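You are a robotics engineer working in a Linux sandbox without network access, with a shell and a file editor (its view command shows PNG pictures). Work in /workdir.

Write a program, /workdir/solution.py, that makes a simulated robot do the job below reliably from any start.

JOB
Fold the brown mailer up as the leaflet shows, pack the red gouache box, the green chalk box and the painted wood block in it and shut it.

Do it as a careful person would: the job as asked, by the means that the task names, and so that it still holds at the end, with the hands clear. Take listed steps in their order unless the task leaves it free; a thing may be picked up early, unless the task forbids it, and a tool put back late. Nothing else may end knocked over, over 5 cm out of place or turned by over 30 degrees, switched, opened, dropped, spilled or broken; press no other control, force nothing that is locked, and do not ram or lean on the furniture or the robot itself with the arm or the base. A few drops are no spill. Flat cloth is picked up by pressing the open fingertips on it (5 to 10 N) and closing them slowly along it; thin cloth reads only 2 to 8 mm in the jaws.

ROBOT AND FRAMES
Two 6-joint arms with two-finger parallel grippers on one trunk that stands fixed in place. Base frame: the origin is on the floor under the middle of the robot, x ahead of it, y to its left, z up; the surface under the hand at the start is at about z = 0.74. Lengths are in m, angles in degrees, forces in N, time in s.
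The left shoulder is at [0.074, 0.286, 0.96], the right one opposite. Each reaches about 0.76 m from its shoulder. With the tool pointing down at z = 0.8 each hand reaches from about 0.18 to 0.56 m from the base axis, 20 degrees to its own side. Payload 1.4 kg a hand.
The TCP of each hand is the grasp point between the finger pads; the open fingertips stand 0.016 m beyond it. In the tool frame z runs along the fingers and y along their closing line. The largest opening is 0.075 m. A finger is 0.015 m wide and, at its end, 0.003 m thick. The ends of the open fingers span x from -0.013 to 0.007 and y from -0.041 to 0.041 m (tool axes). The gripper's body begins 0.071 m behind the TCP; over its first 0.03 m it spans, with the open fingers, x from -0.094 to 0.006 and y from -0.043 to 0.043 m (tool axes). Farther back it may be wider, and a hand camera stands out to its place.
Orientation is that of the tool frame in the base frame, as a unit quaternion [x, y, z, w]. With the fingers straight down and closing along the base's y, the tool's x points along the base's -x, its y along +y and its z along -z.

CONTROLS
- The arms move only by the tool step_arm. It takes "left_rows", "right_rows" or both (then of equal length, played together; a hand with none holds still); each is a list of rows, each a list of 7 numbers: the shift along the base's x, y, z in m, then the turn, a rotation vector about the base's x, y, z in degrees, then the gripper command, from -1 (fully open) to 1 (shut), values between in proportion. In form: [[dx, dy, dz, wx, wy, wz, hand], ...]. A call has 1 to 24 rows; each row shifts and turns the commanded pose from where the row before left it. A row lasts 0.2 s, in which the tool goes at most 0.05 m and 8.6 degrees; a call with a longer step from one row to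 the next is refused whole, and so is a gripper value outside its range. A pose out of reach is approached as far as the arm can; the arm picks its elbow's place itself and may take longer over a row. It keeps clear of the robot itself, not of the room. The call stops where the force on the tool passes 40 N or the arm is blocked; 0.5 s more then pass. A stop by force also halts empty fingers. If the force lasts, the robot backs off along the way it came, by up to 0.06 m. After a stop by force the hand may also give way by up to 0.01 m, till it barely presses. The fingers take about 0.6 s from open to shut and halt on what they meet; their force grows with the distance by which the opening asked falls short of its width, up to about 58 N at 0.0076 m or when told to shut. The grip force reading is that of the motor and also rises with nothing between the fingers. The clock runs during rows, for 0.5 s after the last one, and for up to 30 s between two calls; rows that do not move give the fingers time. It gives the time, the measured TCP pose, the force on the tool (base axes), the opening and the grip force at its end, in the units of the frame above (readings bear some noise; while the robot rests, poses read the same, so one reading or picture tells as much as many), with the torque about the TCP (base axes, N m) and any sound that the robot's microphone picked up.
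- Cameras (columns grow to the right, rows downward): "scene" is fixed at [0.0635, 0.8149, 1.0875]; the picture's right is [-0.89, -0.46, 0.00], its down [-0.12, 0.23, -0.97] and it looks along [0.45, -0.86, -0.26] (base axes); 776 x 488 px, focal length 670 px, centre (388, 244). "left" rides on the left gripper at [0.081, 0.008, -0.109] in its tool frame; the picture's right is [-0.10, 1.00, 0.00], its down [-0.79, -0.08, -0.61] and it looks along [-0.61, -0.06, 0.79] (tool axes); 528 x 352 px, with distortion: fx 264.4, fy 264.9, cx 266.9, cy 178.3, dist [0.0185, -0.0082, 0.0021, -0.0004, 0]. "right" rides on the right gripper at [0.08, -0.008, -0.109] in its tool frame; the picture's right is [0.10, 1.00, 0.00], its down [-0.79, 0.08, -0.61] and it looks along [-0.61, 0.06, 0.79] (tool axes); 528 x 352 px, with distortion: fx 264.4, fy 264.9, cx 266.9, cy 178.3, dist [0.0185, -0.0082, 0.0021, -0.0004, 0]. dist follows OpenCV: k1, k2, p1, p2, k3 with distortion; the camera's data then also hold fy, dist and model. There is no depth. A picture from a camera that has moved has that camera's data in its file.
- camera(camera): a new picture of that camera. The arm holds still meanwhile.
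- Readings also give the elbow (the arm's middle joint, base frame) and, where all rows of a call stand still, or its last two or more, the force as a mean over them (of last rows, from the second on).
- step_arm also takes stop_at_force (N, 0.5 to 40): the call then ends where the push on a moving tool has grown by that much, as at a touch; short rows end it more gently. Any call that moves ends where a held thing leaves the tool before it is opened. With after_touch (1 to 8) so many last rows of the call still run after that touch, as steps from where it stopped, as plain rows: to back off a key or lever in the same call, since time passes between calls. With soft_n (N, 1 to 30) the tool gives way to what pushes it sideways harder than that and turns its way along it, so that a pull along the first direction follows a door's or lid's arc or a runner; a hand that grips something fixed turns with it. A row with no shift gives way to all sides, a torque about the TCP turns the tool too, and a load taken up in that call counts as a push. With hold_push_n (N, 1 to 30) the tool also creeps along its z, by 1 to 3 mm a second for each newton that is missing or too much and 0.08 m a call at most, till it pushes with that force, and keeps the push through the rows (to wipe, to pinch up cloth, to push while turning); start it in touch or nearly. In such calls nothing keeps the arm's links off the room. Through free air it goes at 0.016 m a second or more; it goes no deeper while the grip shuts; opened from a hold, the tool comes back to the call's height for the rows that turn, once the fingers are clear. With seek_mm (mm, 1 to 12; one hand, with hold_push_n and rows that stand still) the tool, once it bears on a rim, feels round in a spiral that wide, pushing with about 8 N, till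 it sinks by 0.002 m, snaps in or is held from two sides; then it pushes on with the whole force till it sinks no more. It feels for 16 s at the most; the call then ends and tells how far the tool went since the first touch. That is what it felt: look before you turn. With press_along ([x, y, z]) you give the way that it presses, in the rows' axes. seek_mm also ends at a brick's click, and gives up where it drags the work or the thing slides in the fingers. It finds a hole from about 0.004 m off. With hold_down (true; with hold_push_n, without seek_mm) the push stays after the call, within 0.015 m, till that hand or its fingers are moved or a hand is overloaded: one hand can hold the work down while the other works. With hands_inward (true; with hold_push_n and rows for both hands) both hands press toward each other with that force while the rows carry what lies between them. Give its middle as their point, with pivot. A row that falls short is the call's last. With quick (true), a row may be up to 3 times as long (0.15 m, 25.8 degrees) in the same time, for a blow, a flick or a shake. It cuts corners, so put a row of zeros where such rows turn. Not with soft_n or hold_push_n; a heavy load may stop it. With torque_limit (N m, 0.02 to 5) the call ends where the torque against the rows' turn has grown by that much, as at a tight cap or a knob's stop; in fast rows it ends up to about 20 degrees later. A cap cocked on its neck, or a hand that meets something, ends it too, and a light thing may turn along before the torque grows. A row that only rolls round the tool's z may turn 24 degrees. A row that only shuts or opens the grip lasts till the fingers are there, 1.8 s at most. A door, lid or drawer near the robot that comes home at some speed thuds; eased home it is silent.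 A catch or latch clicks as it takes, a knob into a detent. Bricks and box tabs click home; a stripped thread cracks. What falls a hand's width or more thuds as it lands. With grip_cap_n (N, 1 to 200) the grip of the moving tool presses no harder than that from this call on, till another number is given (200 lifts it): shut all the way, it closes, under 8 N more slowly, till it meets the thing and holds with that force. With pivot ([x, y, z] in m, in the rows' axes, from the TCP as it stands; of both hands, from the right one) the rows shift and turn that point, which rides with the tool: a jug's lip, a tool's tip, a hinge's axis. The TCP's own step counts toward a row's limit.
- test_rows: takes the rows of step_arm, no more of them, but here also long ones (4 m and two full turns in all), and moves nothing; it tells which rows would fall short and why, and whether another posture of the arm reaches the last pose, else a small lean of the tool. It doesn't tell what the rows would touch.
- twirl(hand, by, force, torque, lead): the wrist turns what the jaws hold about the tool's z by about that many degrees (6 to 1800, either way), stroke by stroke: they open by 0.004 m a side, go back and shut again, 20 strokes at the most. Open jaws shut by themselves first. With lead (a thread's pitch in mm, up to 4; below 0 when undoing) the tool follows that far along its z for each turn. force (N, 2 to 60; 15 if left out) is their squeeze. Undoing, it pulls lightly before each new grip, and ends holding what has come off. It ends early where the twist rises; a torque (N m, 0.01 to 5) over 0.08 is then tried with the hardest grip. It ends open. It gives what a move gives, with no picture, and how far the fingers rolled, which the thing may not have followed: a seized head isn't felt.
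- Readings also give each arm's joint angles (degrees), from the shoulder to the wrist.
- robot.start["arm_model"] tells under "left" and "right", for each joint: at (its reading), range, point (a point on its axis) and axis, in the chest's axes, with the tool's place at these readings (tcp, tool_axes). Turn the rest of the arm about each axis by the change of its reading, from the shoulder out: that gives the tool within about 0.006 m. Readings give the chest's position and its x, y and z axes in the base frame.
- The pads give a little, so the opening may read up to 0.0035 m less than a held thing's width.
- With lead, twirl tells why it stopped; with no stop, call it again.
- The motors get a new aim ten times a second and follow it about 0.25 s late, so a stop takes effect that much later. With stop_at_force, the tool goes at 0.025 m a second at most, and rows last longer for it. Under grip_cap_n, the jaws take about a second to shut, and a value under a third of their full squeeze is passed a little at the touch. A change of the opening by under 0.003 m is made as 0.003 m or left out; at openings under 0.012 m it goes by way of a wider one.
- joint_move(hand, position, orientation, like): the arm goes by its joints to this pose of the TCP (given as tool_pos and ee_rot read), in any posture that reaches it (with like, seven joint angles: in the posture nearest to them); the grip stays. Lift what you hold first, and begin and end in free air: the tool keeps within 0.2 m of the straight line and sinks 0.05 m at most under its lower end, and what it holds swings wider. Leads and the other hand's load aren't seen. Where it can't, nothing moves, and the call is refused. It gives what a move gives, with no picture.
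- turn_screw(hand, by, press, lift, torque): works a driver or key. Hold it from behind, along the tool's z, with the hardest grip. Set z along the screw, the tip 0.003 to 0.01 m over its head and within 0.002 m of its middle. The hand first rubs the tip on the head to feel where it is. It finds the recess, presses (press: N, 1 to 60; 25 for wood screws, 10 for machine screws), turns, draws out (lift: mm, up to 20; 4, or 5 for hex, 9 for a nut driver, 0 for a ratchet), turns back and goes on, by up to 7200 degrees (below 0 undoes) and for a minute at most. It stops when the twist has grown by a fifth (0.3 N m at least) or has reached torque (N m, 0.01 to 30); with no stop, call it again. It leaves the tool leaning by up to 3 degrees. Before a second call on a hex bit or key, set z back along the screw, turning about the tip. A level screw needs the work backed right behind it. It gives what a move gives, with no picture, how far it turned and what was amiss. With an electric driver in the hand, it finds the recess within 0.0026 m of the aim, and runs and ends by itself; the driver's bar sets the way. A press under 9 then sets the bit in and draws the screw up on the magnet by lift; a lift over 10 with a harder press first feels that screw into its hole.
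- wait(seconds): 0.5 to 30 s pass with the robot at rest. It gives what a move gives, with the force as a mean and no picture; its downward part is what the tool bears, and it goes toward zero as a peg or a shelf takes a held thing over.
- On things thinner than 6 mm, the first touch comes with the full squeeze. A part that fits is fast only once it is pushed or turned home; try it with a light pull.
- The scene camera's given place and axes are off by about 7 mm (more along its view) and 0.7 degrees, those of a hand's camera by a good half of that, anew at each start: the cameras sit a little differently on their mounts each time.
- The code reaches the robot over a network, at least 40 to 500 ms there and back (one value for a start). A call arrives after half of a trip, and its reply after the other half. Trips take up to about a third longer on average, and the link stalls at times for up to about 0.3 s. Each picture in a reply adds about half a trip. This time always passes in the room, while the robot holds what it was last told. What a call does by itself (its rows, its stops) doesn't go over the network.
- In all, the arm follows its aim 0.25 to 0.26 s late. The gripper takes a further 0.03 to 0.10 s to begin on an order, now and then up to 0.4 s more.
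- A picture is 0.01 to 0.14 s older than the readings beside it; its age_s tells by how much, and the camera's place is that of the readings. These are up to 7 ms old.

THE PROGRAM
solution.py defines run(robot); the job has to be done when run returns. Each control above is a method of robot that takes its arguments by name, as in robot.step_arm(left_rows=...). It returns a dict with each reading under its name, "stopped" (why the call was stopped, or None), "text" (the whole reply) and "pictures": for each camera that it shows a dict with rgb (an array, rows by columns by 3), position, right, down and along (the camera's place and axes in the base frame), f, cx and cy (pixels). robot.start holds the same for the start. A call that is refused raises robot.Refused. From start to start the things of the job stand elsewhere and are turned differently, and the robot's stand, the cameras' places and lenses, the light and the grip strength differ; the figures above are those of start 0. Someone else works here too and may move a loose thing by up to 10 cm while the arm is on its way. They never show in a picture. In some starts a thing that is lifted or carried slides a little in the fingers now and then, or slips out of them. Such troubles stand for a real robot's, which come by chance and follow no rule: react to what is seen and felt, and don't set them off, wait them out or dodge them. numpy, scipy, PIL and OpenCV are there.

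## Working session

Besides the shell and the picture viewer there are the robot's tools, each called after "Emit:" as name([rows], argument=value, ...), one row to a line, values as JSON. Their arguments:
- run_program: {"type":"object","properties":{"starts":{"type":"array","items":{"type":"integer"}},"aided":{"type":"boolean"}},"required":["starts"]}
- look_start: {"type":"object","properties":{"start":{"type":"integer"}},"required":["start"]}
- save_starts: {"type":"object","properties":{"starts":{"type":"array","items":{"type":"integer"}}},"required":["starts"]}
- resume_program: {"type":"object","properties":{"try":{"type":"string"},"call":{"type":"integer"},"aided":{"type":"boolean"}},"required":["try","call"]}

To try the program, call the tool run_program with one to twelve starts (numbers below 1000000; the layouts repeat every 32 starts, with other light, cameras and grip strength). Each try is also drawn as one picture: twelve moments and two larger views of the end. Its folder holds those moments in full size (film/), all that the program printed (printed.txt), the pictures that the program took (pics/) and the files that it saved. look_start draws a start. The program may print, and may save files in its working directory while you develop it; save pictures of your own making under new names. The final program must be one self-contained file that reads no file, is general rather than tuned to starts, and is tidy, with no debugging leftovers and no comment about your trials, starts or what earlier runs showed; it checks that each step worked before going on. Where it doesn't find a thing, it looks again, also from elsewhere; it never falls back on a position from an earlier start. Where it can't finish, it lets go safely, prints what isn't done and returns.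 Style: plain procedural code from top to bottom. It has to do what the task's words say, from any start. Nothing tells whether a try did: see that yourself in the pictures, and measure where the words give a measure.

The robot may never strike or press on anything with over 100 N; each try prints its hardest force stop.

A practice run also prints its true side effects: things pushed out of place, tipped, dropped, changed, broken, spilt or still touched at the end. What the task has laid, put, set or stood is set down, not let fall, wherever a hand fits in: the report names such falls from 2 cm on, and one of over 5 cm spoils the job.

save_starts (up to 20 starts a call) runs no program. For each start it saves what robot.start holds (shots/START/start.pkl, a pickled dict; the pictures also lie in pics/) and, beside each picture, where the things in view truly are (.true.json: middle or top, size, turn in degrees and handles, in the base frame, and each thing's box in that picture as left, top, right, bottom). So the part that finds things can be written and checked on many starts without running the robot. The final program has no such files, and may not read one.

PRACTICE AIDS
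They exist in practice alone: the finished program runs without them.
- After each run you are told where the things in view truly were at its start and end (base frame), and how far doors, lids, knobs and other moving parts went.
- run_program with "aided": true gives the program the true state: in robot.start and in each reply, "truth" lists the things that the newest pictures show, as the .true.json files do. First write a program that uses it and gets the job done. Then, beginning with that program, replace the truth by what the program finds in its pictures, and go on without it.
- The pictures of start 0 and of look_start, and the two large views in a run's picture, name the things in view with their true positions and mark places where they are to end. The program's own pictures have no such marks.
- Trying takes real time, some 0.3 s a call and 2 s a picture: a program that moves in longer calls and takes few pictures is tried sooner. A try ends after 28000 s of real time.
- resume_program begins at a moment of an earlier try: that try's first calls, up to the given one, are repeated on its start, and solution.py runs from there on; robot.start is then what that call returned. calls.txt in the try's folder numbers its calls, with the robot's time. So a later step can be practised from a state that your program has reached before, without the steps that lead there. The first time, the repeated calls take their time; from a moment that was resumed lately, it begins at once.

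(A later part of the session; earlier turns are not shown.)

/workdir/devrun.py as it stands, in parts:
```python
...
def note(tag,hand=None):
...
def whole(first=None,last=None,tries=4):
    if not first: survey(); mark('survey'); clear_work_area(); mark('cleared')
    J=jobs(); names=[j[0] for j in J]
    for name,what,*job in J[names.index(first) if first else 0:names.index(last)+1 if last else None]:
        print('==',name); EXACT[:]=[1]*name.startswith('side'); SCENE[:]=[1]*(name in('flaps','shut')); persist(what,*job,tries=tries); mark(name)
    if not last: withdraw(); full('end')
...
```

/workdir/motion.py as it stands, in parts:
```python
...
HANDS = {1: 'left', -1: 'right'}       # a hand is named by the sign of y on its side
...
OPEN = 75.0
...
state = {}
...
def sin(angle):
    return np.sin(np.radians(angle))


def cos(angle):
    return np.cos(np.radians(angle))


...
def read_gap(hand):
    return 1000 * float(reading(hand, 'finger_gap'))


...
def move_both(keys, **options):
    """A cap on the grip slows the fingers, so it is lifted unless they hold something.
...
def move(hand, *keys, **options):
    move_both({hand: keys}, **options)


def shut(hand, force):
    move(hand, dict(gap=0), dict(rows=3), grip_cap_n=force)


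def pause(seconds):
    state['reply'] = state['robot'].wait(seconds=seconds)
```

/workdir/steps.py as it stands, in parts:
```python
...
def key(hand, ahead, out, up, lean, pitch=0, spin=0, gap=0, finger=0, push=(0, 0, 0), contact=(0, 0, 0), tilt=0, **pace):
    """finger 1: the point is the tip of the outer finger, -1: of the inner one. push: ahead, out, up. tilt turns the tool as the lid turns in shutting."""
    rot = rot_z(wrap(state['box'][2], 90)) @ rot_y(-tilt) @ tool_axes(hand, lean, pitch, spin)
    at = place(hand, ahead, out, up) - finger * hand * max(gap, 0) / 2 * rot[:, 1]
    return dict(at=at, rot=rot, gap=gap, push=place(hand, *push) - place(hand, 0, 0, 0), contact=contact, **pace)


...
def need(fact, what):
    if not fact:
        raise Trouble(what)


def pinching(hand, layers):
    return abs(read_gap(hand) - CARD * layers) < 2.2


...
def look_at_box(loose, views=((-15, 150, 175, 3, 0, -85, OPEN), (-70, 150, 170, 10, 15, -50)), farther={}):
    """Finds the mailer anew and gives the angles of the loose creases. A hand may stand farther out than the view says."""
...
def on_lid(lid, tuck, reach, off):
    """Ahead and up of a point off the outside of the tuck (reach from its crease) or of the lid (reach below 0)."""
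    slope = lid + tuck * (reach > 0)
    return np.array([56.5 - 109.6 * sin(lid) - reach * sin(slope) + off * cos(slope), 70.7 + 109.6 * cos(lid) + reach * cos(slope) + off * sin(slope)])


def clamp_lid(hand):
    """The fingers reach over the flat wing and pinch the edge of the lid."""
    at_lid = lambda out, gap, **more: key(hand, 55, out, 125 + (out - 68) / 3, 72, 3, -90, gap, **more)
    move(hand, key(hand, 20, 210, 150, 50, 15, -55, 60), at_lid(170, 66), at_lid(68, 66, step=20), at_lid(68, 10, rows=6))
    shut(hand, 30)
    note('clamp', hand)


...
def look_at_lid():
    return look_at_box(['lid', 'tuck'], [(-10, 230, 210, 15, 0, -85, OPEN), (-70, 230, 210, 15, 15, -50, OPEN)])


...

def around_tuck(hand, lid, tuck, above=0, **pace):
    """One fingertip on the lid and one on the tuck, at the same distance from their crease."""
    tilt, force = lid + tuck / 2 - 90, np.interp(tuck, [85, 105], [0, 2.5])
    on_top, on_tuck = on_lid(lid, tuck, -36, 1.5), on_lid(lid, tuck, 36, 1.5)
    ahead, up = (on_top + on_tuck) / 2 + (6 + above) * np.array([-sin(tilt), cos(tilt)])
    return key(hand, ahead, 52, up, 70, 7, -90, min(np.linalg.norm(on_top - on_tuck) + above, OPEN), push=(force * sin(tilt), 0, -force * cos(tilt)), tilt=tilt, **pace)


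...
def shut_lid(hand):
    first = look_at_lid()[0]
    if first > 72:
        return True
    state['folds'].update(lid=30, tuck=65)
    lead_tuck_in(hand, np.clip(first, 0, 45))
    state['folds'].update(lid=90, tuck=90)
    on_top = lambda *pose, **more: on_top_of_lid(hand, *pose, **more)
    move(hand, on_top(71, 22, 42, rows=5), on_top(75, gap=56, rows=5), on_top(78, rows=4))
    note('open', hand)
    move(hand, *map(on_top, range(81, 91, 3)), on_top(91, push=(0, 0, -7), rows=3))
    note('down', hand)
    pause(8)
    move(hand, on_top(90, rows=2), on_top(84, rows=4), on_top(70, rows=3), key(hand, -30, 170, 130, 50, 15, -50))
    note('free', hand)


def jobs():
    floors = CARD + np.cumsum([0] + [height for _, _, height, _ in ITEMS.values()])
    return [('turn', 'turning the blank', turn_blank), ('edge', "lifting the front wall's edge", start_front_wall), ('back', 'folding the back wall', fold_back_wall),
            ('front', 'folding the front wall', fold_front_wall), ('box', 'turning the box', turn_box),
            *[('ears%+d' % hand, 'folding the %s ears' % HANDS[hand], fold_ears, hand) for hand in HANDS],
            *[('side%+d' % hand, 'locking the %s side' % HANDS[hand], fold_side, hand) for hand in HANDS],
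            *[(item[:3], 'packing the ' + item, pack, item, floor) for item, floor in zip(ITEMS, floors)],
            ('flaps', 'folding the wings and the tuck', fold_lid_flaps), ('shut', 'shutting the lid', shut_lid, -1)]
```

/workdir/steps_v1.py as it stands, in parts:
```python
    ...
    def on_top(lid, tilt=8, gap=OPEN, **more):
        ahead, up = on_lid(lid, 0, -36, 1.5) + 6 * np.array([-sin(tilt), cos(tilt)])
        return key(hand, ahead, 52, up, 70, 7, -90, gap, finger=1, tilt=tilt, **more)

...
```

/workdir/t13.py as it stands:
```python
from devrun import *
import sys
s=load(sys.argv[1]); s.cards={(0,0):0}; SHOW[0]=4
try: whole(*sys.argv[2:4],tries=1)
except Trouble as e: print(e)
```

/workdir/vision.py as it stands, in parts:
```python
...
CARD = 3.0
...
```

```bash
cd /workdir && python3 - <<'E'
s=open('steps.py').read()
a=s.index("def clamp_lid"); b=s.index("def around_tuck")
s=s[:a]+'''def look_at_lid(*loose):
    return look_at_box(list(loose), [(-10, 230, 210, 15, 0, -85, OPEN), (-70, 230, 210, 15, 15, -50, OPEN)])


def fold_tuck(hand):
    """The other hand reaches over the flat wing and pinches the edge of the lid, while a fingertip sweeps the tuck round."""
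    def sweeping(tuck, out=45, reach=42):
        ahead, up = on_lid(0, tuck, reach, 7.5)
        return key(hand, ahead, out, up, 70, np.interp(tuck, [0, 70], [26, 10]), -90, tilt=np.interp(tuck, [0, 140], [-45, 20]))

    if look_at_lid('tuck')[0] > 42:
        return True
    state['folds']['tuck'] = 60
    at_lid = lambda out, gap, **more: key(-hand, 55, out, 125 + (out - 68) / 3, 72, 3, -90, gap, **more)
    move(-hand, key(-hand, 20, 210, 150, 50, 15, -55, 60), at_lid(170, 66), at_lid(68, 66, step=20), at_lid(68, 10, rows=6))
    shut(-hand, 25)
    note('clamp', -hand)
    need(pinching(-hand, 1), 'the fingers missed the lid')
    move(hand, key(hand, 40, 190, 190, 55, 15, -50), sweeping(-30, 130), sweeping(-30), *map(sweeping, np.linspace(-20, 130, 17)))
    note('swept', hand)
    pause(2)
    move(hand, *map(sweeping, np.linspace(120, 45, 6)), sweeping(45, 130))
    move(-hand, at_lid(68, 50, rows=4), at_lid(170, 50))
    note('free', hand)


def at_wing(hand, angle, gap, reach=42, **more):
    """The nearer fingertip on the outside of the wing as it stands at this angle."""
    return key(hand, 55 - reach * sin(angle) + 3 * cos(angle), 79.7 + reach * cos(angle) + 2 * sin(angle), 112, 76, 3, -90, gap, finger=-1, **more)


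def fold_wing(hand):
    """The other hand holds the front wall. One finger sweeps the wing round, then both pinch it against the lid."""
    wing = 'wing', -hand
    if wing in state['folds'] and look_at_lid(wing)[0] > 55:
        return True
    state['folds'][wing] = 96
    at_front = lambda up, gap, **more: key(-hand, -56.5, 45 + (up - 48) / 2, up, 35, 0, -90, gap, **more)
    move_both({-hand: [at_front(125, 44), at_front(48, 44, step=15), at_front(48, 10, rows=4)], hand: [key(hand, 20, 220, 160, 50, 15, -55)]})
    shut(-hand, 25)
    note('front', -hand)
    need(pinching(-hand, 1), 'the fingers missed the front wall')
    move(hand, at_wing(hand, -25, 0, 105), at_wing(hand, -50, 0, 55),
         *[at_wing(hand, a, np.interp(a, [45, 85, 125], [0, 66, 58])) for a in np.linspace(-35, 45, 9)])
    note('sweep', hand)
    move(hand, *[at_wing(hand, a, np.interp(a, [45, 85, 125], [0, 66, 58])) for a in np.linspace(55, 125, 8)])
    note('sweep', hand)
    move(hand, at_wing(hand, 178, 4, 23, rows=8))
    pause(1)
    note('pinch', hand)
    move(hand, at_wing(hand, 125, 58, rows=6), at_wing(hand, 85, 62, rows=4), key(hand, 20, 170, 130, 70, 8, -80, 60), key(hand, -20, 230, 150, 40, 15, -55))
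    move(-hand, at_front(48, 40, rows=4), at_front(125, 40), key(-hand, -50, 200, 170, 30, 0, -85))
    note('left', 2)


'''+s[b:]
s=s.replace("first = look_at_lid()[0]","first = look_at_lid('lid', 'tuck')[0]")
s=s.replace("""('flaps', 'folding the wings and the tuck', fold_lid_flaps),""","""('tuck', 'folding the tuck', fold_tuck, 1), *[('wing%+d' % hand, 'folding the %s wing' % HANDS[hand], fold_wing, hand) for hand in HANDS],
           """)
open('steps.py','w').write(s)
s=open('devrun.py').read()
s=s.replace("(name in('flaps','shut'))","(name[:4] in('tuck','wing','shut'))")
open('devrun.py','w').write(s)
E
time python3 t13.py d23_pai tuck 2>&1 | cut -c1-190
```

```text
== tuck
314 679 look   F=86 B=86 T=5 rbe=90 rfe=90 rO=90 rt=90 rI=90 rW=2 lbe=90 lfe=90 lO=90 lt=90 lI=90  {} <>
         agree 821/1 tuck -12/5 err[-0.1667 -0.6093 -0.3628]  WRONG tuck
316 686 clamp  r e(-2,-3,-3) w1 F(0,1,1) g3 B=91 rW=0 box(1,2,-2)  {rf-1|rW 5 rf-1|Lid 10 rf1|Lid 21 rf1|rW 5} <>
318 693 swept  l e(3,0,8) w1 F(0,2,2) g0 T=119  {rf1|Lid 6 rf-1|Lid 6 rf-1|rW 4} <>
321 701 free   l e(3,4,2) w1 F(0,0,0) g0 B=89 T=71  {rf1|Lid 6 rf-1|Lid 6} <>
327 706 look   box(-1,1,0)  {} <>
         agree 1121/1 tuck 69/71 err[ 1.4866 -0.7269 -0.0248] 
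MARK tuck call 327 real 1798522024
== wing+1
329 712 front  r e(-2,0,-3) w1 F(-1,1,2) g3 F=90 box(-3,2,1)  {rf1|F 11 rf-1|F 11} <>
330 716 sweep  l e(2,3,-4) w1 F(1,1,0) g0 B=92 Lid=4 lW=33 box(-2,2,0)  {rf1|F 8 rf-1|F 8} <>
331 718 sweep  l e(1,3,-3) w1 F(0,2,0) g58 lW=124  {rf1|F 7 rf-1|F 8} <>
333 721 pinch  l e(6,2,2) w2 F(0,3,-1) g5 B=88 lW=179 box(0,0,-1)  {lf-1|lW 5 rf1|F 7 rf-1|F 8 lf1|Lid 6} <>
335 729 left   l e(-1,-1,-1) w1 F(0,0,0) g0 r e(3,2,2) w1 F(0,0,0) g15 B=86 lW=107  {lf-1|lW 5 rf1|F 7 rf-1|F 8} <>
341 733 look   box(-3,0,1)  {} <>
         agree 879/1 wing-1 69/107 err[ 2.7876 -0.4254 -0.5764]  WRONG wing-1
MARK wing+1 call 341 real 1798522044
== wing-1
343 739 front  l e(-2,0,-2) w1 F(0,0,0) g3  {lf1|F 9 lf-1|F 12} <>
344 743 sweep  r e(4,3,-1) w1 F(0,2,0) g0 B=92 rW=32  {lf1|F 8 lf-1|F 9} <>
345 745 sweep  r e(1,2,-2) w0 F(0,2,0) g58 rW=129  {lf1|F 7 lf-1|F 8} <>
347 749 pinch  r e(3,1,0) w1 F(0,3,2) g5 B=90 rW=180 box(-1,1,1)  {lf1|F 8 lf-1|F 9 rf1|rW 6 rf-1|Lid 6 rf-1|rW 5} <>
349 756 left   l e(2,1,2) w1 F(0,0,0) g15 r e(2,-1,2) w1 F(0,0,0) g0 B=86 Lid=2 rW=107  {lf1|F 6 lf-1|F 9 rf1|rW 4} <>
355 761 look   box(-4,0,0)  {} <>
         agree 741/1 wing+1 72/107 err[ 3.6282 -0.4565 -0.2374]  WRONG wing+1
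MARK wing-1 call 355 real 1798522064
== shut
361 765 look   box(-1,1,0)  {} <>
         agree 1161/1 lid -6/2 tuck 75/71 err[ 0.6426 -0.6949 -0.327 ] 
363 772 V      r e(-12,0,-1) w4 F(-1,1,3) g40 F=88 B=91 Lid=17 T=113  {rf1|T 9 rf-1|Lid 7} <>
364 774 L46    r e(-11,0,-12) w4 F(-1,0,0) g39 Lid=57 box(2,0,0)  {rf1|T 9 rf-1|Lid 7} <>
365 776 L66    r e(-4,3,-11) w3 F(-1,1,1) g37 Lid=73 box(6,-3,-1) margin1  {rf1|T 9 rf-1|Lid 7} <>
366 780 open   r e(4,-1,4) w2 F(0,1,1) g75 F=84 T=101 box(10,-1,-1)  {rf1|T 27 rf-1|Lid 25} <T|rW 5 T|lW 7>
367 782 down   r e(0,1,-4) w1 F(-1,2,7) g75 Lid=90 T=90  {rf-1|Lid 8} <>
369 794 free   r e(3,1,2) w1 F(0,0,0) g0  {rf-1|Lid 8} <>
375 799 look   box(-1,1,0)  {} <>
         agree 978/1 lid 81/90 tuck 85/90 err[ 0.7067 -0.529   0.0859] 
MARK shut call 375 real 1798522090
384 809 end    F=85 B=91 Lid=90 T=90 rbe=90 rfe=90 rO=90 rt=90 rI=90 rW=107 lbe=90 lfe=90 lO=90 lt=90 lI=90 lW=107  {} <>
real	1m31.441s
user	1m29.705s
sys	0m0.500s
```

```bash
cd /workdir && python3 - <<'E'
s=open('steps.py').read()
s=s.replace("tilt, force = lid + tuck / 2 - 90, np.interp(tuck, [85, 105], [0, 2.5])","tilt, force = lid + tuck / 2 - 90, 2.5 * (tuck > 90 and not above) * np.interp(lid, [15, 30], [1, 0])")
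s=s.replace("push=(force * sin(tilt), 0, -force * cos(tilt)), tilt=tilt","push=(force * sin(lid), 0, -force * cos(lid)), tilt=tilt")
s=s.replace("move(hand, on_top(71, 22, 42, rows=5), on_top(75, gap=56, rows=5), on_top(78, rows=4))","move(hand, on_top(71, 22, 44, rows=5), on_top(75, gap=56, rows=5), on_top(78, rows=4), grip_cap_n=8)")
s=s.replace("""    move(hand, at_wing(hand, 178, 4, 23, rows=8))
    pause(1)
    note('pinch', hand)
""","""    move(hand, at_wing(hand, 178, 0, 23, rows=8))
    pause(0.5)
    note('pinch', hand)
    need(read_gap(hand) > CARD + 0.8, 'the fingers missed the wing')
""")
s=s.replace("""    if wing in state['folds'] and look_at_lid(wing)[0] > 55:
        return True
    state['folds'][wing] = 96
""","""    if state['folds'].get(wing, 0) > 55 and look_at_lid(wing)[0] > 55:
        state['folds'][wing] = 96
        return True
    look_at_box([], [(-70, 150, 170, 10, 15, -50)]) if False else None
""").replace("""    look_at_box([], [(-70, 150, 170, 10, 15, -50)]) if False else None
""","").replace("""    need(read_gap(hand) > CARD + 0.8, 'the fingers missed the wing')
""","""    need(read_gap(hand) > CARD + 0.8, 'the fingers missed the wing')
    state['folds'][wing] = 96
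""")
open('steps.py','w').write(s)
E
time python3 t13.py d23_pai tuck 2>&1 | cut -c1-150 | grep -v "look\|sweep"
```

```text
== tuck
         agree 821/1 tuck -12/5 err[-0.1667 -0.6093 -0.3628]  WRONG tuck
316 686 clamp  r e(-2,-3,-3) w1 F(0,1,1) g3 B=91 rW=0 box(1,2,-2)  {rf-1|rW 5 rf-1|Lid 10 rf1|Lid 21 rf1|rW 5} <>
318 693 swept  l e(3,0,8) w1 F(0,2,2) g0 T=119  {rf1|Lid 6 rf-1|Lid 6 rf-1|rW 4} <>
321 701 free   l e(3,4,2) w1 F(0,0,0) g0 B=89 T=71  {rf1|Lid 6 rf-1|Lid 6} <>
         agree 1121/1 tuck 69/71 err[ 1.4866 -0.7269 -0.0248] 
MARK tuck call 327 real 1798522142
== wing+1
329 712 front  r e(-2,0,-3) w1 F(-1,1,2) g3 F=90 box(-3,2,1)  {rf1|F 11 rf-1|F 11} <>
333 721 pinch  l e(5,4,2) w2 F(0,6,0) g4 B=89 lW=180  {lf-1|lW 8 rf1|F 11 rf-1|F 12 lf1|Lid 29 lf1|lW 19 lf-1|Lid 51} <>
335 728 left   l e(-1,-1,-1) w1 F(0,0,0) g0 r e(3,2,2) w1 F(0,0,0) g15 B=86 Lid=2 lW=106 box(0,1,0)  {lf1|Lid 28 lf1|lW 18 lf-1|Lid 51 lf-1|lW 7 rf1|F
         agree 852/1 wing-1 68/106 err[ 2.294  -0.2793 -0.5681]  WRONG wing-1
MARK wing+1 call 341 real 1798522162
== wing-1
343 739 front  l e(-1,0,-2) w1 F(0,0,0) g3 box(-3,-1,-1)  {lf1|F 9 lf-1|F 13} <>
347 748 pinch  r e(1,2,0) w0 F(1,6,0) g4 Lid=0 rW=180  {lf1|F 12 lf-1|F 19 rf1|rW 7 rf-1|Lid 27 rf-1|rW 17 rf1|Lid 52} <>
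Trying again: the fingers missed the wing
356 770 front  l e(0,-1,-2) w1 F(0,0,0) g3 B=87 Lid=1 rW=114 box(-1,7,-1)  {lf1|F 28 lf-1|F 24 rf1|Lid 52 rf1|rW 20 rf-1|Lid 27 rf-1|rW 17} <>
360 778 pinch  r e(0,0,0) w1 F(1,2,0) g3 B=92 Lid=0 rW=180  {lf1|F 13 lf-1|F 17 rf1|rW 8 rf-1|Lid 30 rf-1|rW 20 rf1|Lid 51} <>
Trying again: the fingers missed the wing
folding the right wing
real	1m22.042s
user	1m20.142s
sys	0m0.276s
```

```bash
cd /workdir; ls; wc -l motion.py vision.py steps.py devrun.py sim.py
```

```text
__pycache__
acts.py
avg.py
cal1.py
cal10.py
cal2.py
cal3.py
cal4.py
cal5.py
cal6.py
cal7.py
cal8.py
cal9.py
cal_obs.pkl
clr.py
col.py
dev.py
devrun.py
dry.py
env.py
exp1.py
exp2.py
exp3.py
exp4.py
fing.py
fing2.py
fit0.py
flaps.pkl
fr.py
fr2.py
g1.py
g2.py
geo.py
gre.pkl
guard.py
it1.py
it2.py
it3.py
it4.py
k1.py
k2.py
kin0.py
lag.py
last
loc.py
motion.py
motion_v1.py
pai.pkl
pics
plot.py
rect.py
red.pkl
runs
sheet.py
shots
shut.pkl
sim.py
solution.py
start0
states
steps.py
steps_v1.py
t1.py
t10.py
t11.py
t12.py
t13.py
t14.py
t1b.py
t2.py
t20.py
t3.py
t4.py
t5.py
t6.py
t7.py
t8.py
t9.py
tuck.pkl
v
vision.py
vision_v1.py
vt.py
vt2.py
wing+1.pkl
wing-1.pkl
   247 motion.py
   363 vision.py
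   786 steps.py
   176 devrun.py
   232 sim.py
  1804 total
```

```bash
cd /workdir; cat motion.py
```

```text
import re
import numpy as np
from scipy.spatial.transform import Rotation

HANDS = {1: 'left', -1: 'right'}       # a hand is named by the sign of y on its side
TABLE = 740.0
FINGER_TIP = 16.0
OPEN = 75.0
LIMITS = np.array([[-148, 173], [-88, 118], [2, 175], [-88, 88], [2, 178], [-118, 118.0]])
STIFFNESS = np.array([80, 80, 80, 10, 10, 10.0])
FRICTION_LAG = np.array([0.42, 0, 1.12, 1.45, 1.25, 1.1])       # degrees; the shoulder's grows with the arm's reach
FLANGE = np.array([[0, 0, 1.0], [0, 1, 0], [-1, 0, 0]])
PALM = np.array([6, 0, -87.0])
DOWN = np.diag([-1.0, 1, -1])
state = {}


def note(tag, hand=None): pass


class Trouble(Exception):
    pass


def sin(angle):
    return np.sin(np.radians(angle))


def cos(angle):
    return np.cos(np.radians(angle))


def rot_x(angle):
    c, s = cos(angle), sin(angle)
    return np.array([[1, 0, 0], [0, c, -s], [0, s, c]])


def rot_y(angle):
    c, s = cos(angle), sin(angle)
    return np.array([[c, 0, s], [0, 1, 0], [-s, 0, c]])


def rot_z(angle):
    c, s = cos(angle), sin(angle)
    return np.array([[c, -s, 0], [s, c, 0], [0, 0, 1]])


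def turn_vector(rot):
    return Rotation.from_matrix(rot).as_rotvec(degrees=True)


def turn_matrix(vector):
    return Rotation.from_rotvec(vector, degrees=True).as_matrix()


def wrap(angle, period=360):
    return (angle + period / 2) % period - period / 2


def forward(hand, q):
    rot = rot_z(-hand * q[0])
    pos = np.array([60, 300 * hand, 960.0]) + rot @ [20, 0, 0]
    rot = rot @ rot_y(q[1])
    pos = pos + rot @ [0, 0, 264]
    rot = rot @ rot_y(q[2] - 90)
    pos = pos + rot @ [245, 0, 60]
    rot = rot @ rot_y(q[3])
    pos = pos + rot @ [74, 0, 0]
    rot = rot @ rot_z(hand * (q[4] - 90)) @ rot_x(-hand * q[5])
    return pos + rot @ [166.3, 0, -44], rot @ FLANGE


def room_in_joints(q):
    return min((q - LIMITS[:, 0]).min(), (LIMITS[:, 1] - q).min())


def inverse(hand, pos, rot):
    wrist = pos - 166.3 * rot[:, 2] - 44 * rot[:, 0] - [60, 300 * hand, 960]
    azimuth = np.degrees(np.arctan2(wrist[1], wrist[0]))
    m = rot_z(-azimuth) @ rot @ FLANGE.T
    pitch, yaw, roll = np.degrees([np.arctan2(-m[2, 0], m[0, 0]), np.arcsin(m[1, 0]), np.arctan2(-m[1, 2], m[1, 1])])
    out, up = np.hypot(wrist[0], wrist[1]) - 20 - 74 * cos(pitch), wrist[2] + 74 * sin(pitch)
    span, forearm = np.hypot(out, up), np.hypot(245, 60)
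    rise = np.arctan2(up, out) + np.arccos(min(1, (264 ** 2 + span ** 2 - forearm ** 2) / (528 * span)))
    dip = np.degrees(np.arctan2(60, 245) - np.arctan2(up - 264 * np.sin(rise), out - 264 * np.cos(rise)))
    rise = np.degrees(rise)
    q = np.array([-hand * azimuth, 90 - rise, dip + rise, pitch - dip, 90 + hand * yaw, -hand * roll])
    return q, min(room_in_joints(q), 264 + forearm - span)


def tip_of(hand, q):
    pos, rot = forward(hand, q)
    return pos + FINGER_TIP * rot[:, 2], rot


def reading(hand, name):
    return np.array(state['reply'][HANDS[hand] + '_' + name])


def read_pose(hand):
    return 1000 * reading(hand, 'tool_pos'), Rotation.from_quat(reading(hand, 'ee_rot')).as_matrix()


def read_joints(hand):
    return inverse(hand, *read_pose(hand))[0]


def true_tip(hand, q):
    at, rot = tip_of(hand, q + state[hand]['offsets'])
    return at + state[hand]['shift'], rot


def read_tip(hand):
    return true_tip(hand, read_joints(hand))


def read_gap(hand):
    return 1000 * float(reading(hand, 'finger_gap'))


def start_from_readings(hand):
    arm = state[hand]
    at, rot = read_tip(hand)
    gap = arm['aim']['gap'] if 'aim' in arm else read_gap(hand)
    arm.update(command=(*read_pose(hand), gap), joints=read_joints(hand), heading=np.zeros(6))
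    arm['aim'] = dict(at=at, rot=rot, gap=gap, push=np.zeros(3), contact=np.zeros(3))


def path(hand, keys):
    points = [state[hand]['aim']]
    for key in keys:
        first = points[-1]
        last = {name: np.asarray(key.get(name, first[name]), float) for name in first}
        turn = turn_vector(last['rot'] @ first['rot'].T)
        rows = int(np.ceil(max(np.linalg.norm(last['at'] - first['at']) / key.get('step', 35), np.linalg.norm(turn) / 7,
                               abs(last['gap'] - first['gap']) / 25, key.get('rows', 1))))
        for t in np.arange(1, rows + 1) / rows:
            point = {name: first[name] + t * (last[name] - first[name]) for name in ('at', 'gap', 'push', 'contact')}
            points.append(dict(point, rot=turn_matrix(t * turn) @ first['rot']))
    return points[1:]


def joints_for(hand, at, rot):
    """Joint angles that put the fingertips at a place. Where a joint's range ends, the tool is tilted a little."""
    sideways = np.cross(at - [60, 300 * hand, 0], [0, 0, 1])
    for tilt in sorted(range(-15, 16), key=abs):
        tilted = turn_matrix(tilt * sideways / np.linalg.norm(sideways)) @ rot
        q, margin = inverse(hand, at - FINGER_TIP * tilted[:, 2], tilted)
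        margin = min(margin, room_in_joints(q - state[hand]['offsets']) - 2)
        if margin > 0:
            state['margin'] = min(state.get('margin', 99), margin - abs(tilt))
            return q
    raise Trouble('a place is out of reach of the %s arm %s %s %s' % (HANDS[hand], at.round(), q.round(), margin))


def command_for(hand, point):
    arm = state[hand]
    q = joints_for(hand, point['at'] - arm['shift'], point['rot'])
    contacts = np.array([at + rot @ point['contact'] for at, rot in (tip_of(hand, q + 0.01 * axis) for axis in np.eye(7, 6))])
    levers = (contacts[:6] - contacts[6]) / np.radians(0.01) / 1000
    q = q - arm['offsets']
    arm['heading'] = np.clip(arm['heading'] + (q - arm['joints']) / 0.25, -1, 1)
    arm['joints'], arm['aim'] = q, point
    reach = np.linalg.norm((point['at'] - 126 * point['rot'][:, 2])[:2] - [60, 300 * hand])
    lead = (FRICTION_LAG + [0, (reach - 50) / 210, 0, 0, 0, 0]) * arm['heading'] + np.degrees(levers @ point['push'] / STIFFNESS)
    return forward(hand, np.clip(q + lead, *(LIMITS + [0.3, -0.3]).T))


def rows_through(poses):
    """Rows that take each hand through its commanded poses, and for each row the number of the pose that it heads for."""
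    rows, targets = {hand: [] for hand in poses}, []
    for i in range(1, max(map(len, poses.values()))):
        steps = {}
        for hand, p in poses.items():
            a, b = p[min(i - 1, len(p) - 1)], p[min(i, len(p) - 1)]
            steps[hand] = (b[0] - a[0]) / 1000, turn_vector(b[1] @ a[1].T), np.clip(1 - 2 * b[2] / OPEN, -1, 1)
        parts = int(max(max(np.linalg.norm(shift) / 0.049, np.linalg.norm(turn) / 8.5) for shift, turn, _ in steps.values())) + 1
        targets += [i] * parts
        for hand, (shift, turn, grip) in steps.items():
            rows[hand] += [np.r_[shift / parts, turn / parts, grip].tolist()] * parts
    return rows, targets


def play(poses, options):
    """Gives the number of the pose at which the robot stopped, or None."""
    rows, targets = rows_through(poses)
    for first in range(0, len(targets), 24):
        reply = state['robot'].step_arm(**{HANDS[hand] + '_rows': rows[hand][first:first + 24] for hand in rows}, **options)
        state['reply'] = reply
        state['clicks'] = state.get('clicks', 0) + reply['text'].count('click')
        if reply['stopped'] or 'out of reach' in reply['text']:
            row = re.search(r'row (\d+)', reply['text'])
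            return targets[first + (int(row[1]) - 1 if row else 0)]


def between(first, last, count):
    turn = turn_vector(last[1] @ first[1].T)
    return [(first[0] + t * (last[0] - first[0]), turn_matrix(t * turn) @ first[1], last[2]) for t in np.linspace(0, 1, count + 1)]


def move_both(keys, **options):
    """A cap on the grip slows the fingers, so it is lifted unless they hold something.
    After a stop the robot takes its measured poses as commanded ones, so both hands go on from there."""
    if not any(state[hand]['aim']['gap'] == 0 and read_gap(hand) > 1.5 for hand in keys):
        options.setdefault('grip_cap_n', 200)
    poses = {hand: [state[hand]['command']] + [(*command_for(hand, point), point['gap']) for point in path(hand, keys[hand])] for hand in keys}
    for hand in keys:
        state[hand]['command'] = poses[hand][-1]
    for attempt in range(4):
        stop = play(poses, options)
        if stop is None:
            return
        reason = state['reply']['text'].split('\n')[-1]
        note('STOP ' + reason[:70])
        state['adrift'] = True
        if not state['reply']['stopped'] or (attempt and 'left the tool' not in reason):
            break
        rest = {hand: poses.get(hand, [])[stop:] or [state[hand]['command']] for hand in HANDS}
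        poses = {hand: between(read_pose(hand), rest[hand][0], 4) + rest[hand][1:] for hand in HANDS}
    for hand in HANDS:
        start_from_readings(hand)
    raise Trouble('a move was cut short: ' + reason)


def regain_command():
    """After a stop the commanded poses are known only roughly. In free air, a move by the joints sets them anew."""
    if state.pop('adrift', False):
        for hand in HANDS:
            pos, rot, _ = state[hand]['command']
            try:
                state['reply'] = state['robot'].joint_move(hand=HANDS[hand], position=(pos / 1000).tolist(), orientation=Rotation.from_matrix(rot).as_quat().tolist(),
                                                           like=reading(hand, 'joint angles').tolist())
            except state['robot'].Refused:
                state['adrift'] = True
            note('regain', hand)


def move(hand, *keys, **options):
    move_both({hand: keys}, **options)


def shut(hand, force):
    move(hand, dict(gap=0), dict(rows=3), grip_cap_n=force)


def pause(seconds):
    state['reply'] = state['robot'].wait(seconds=seconds)
```

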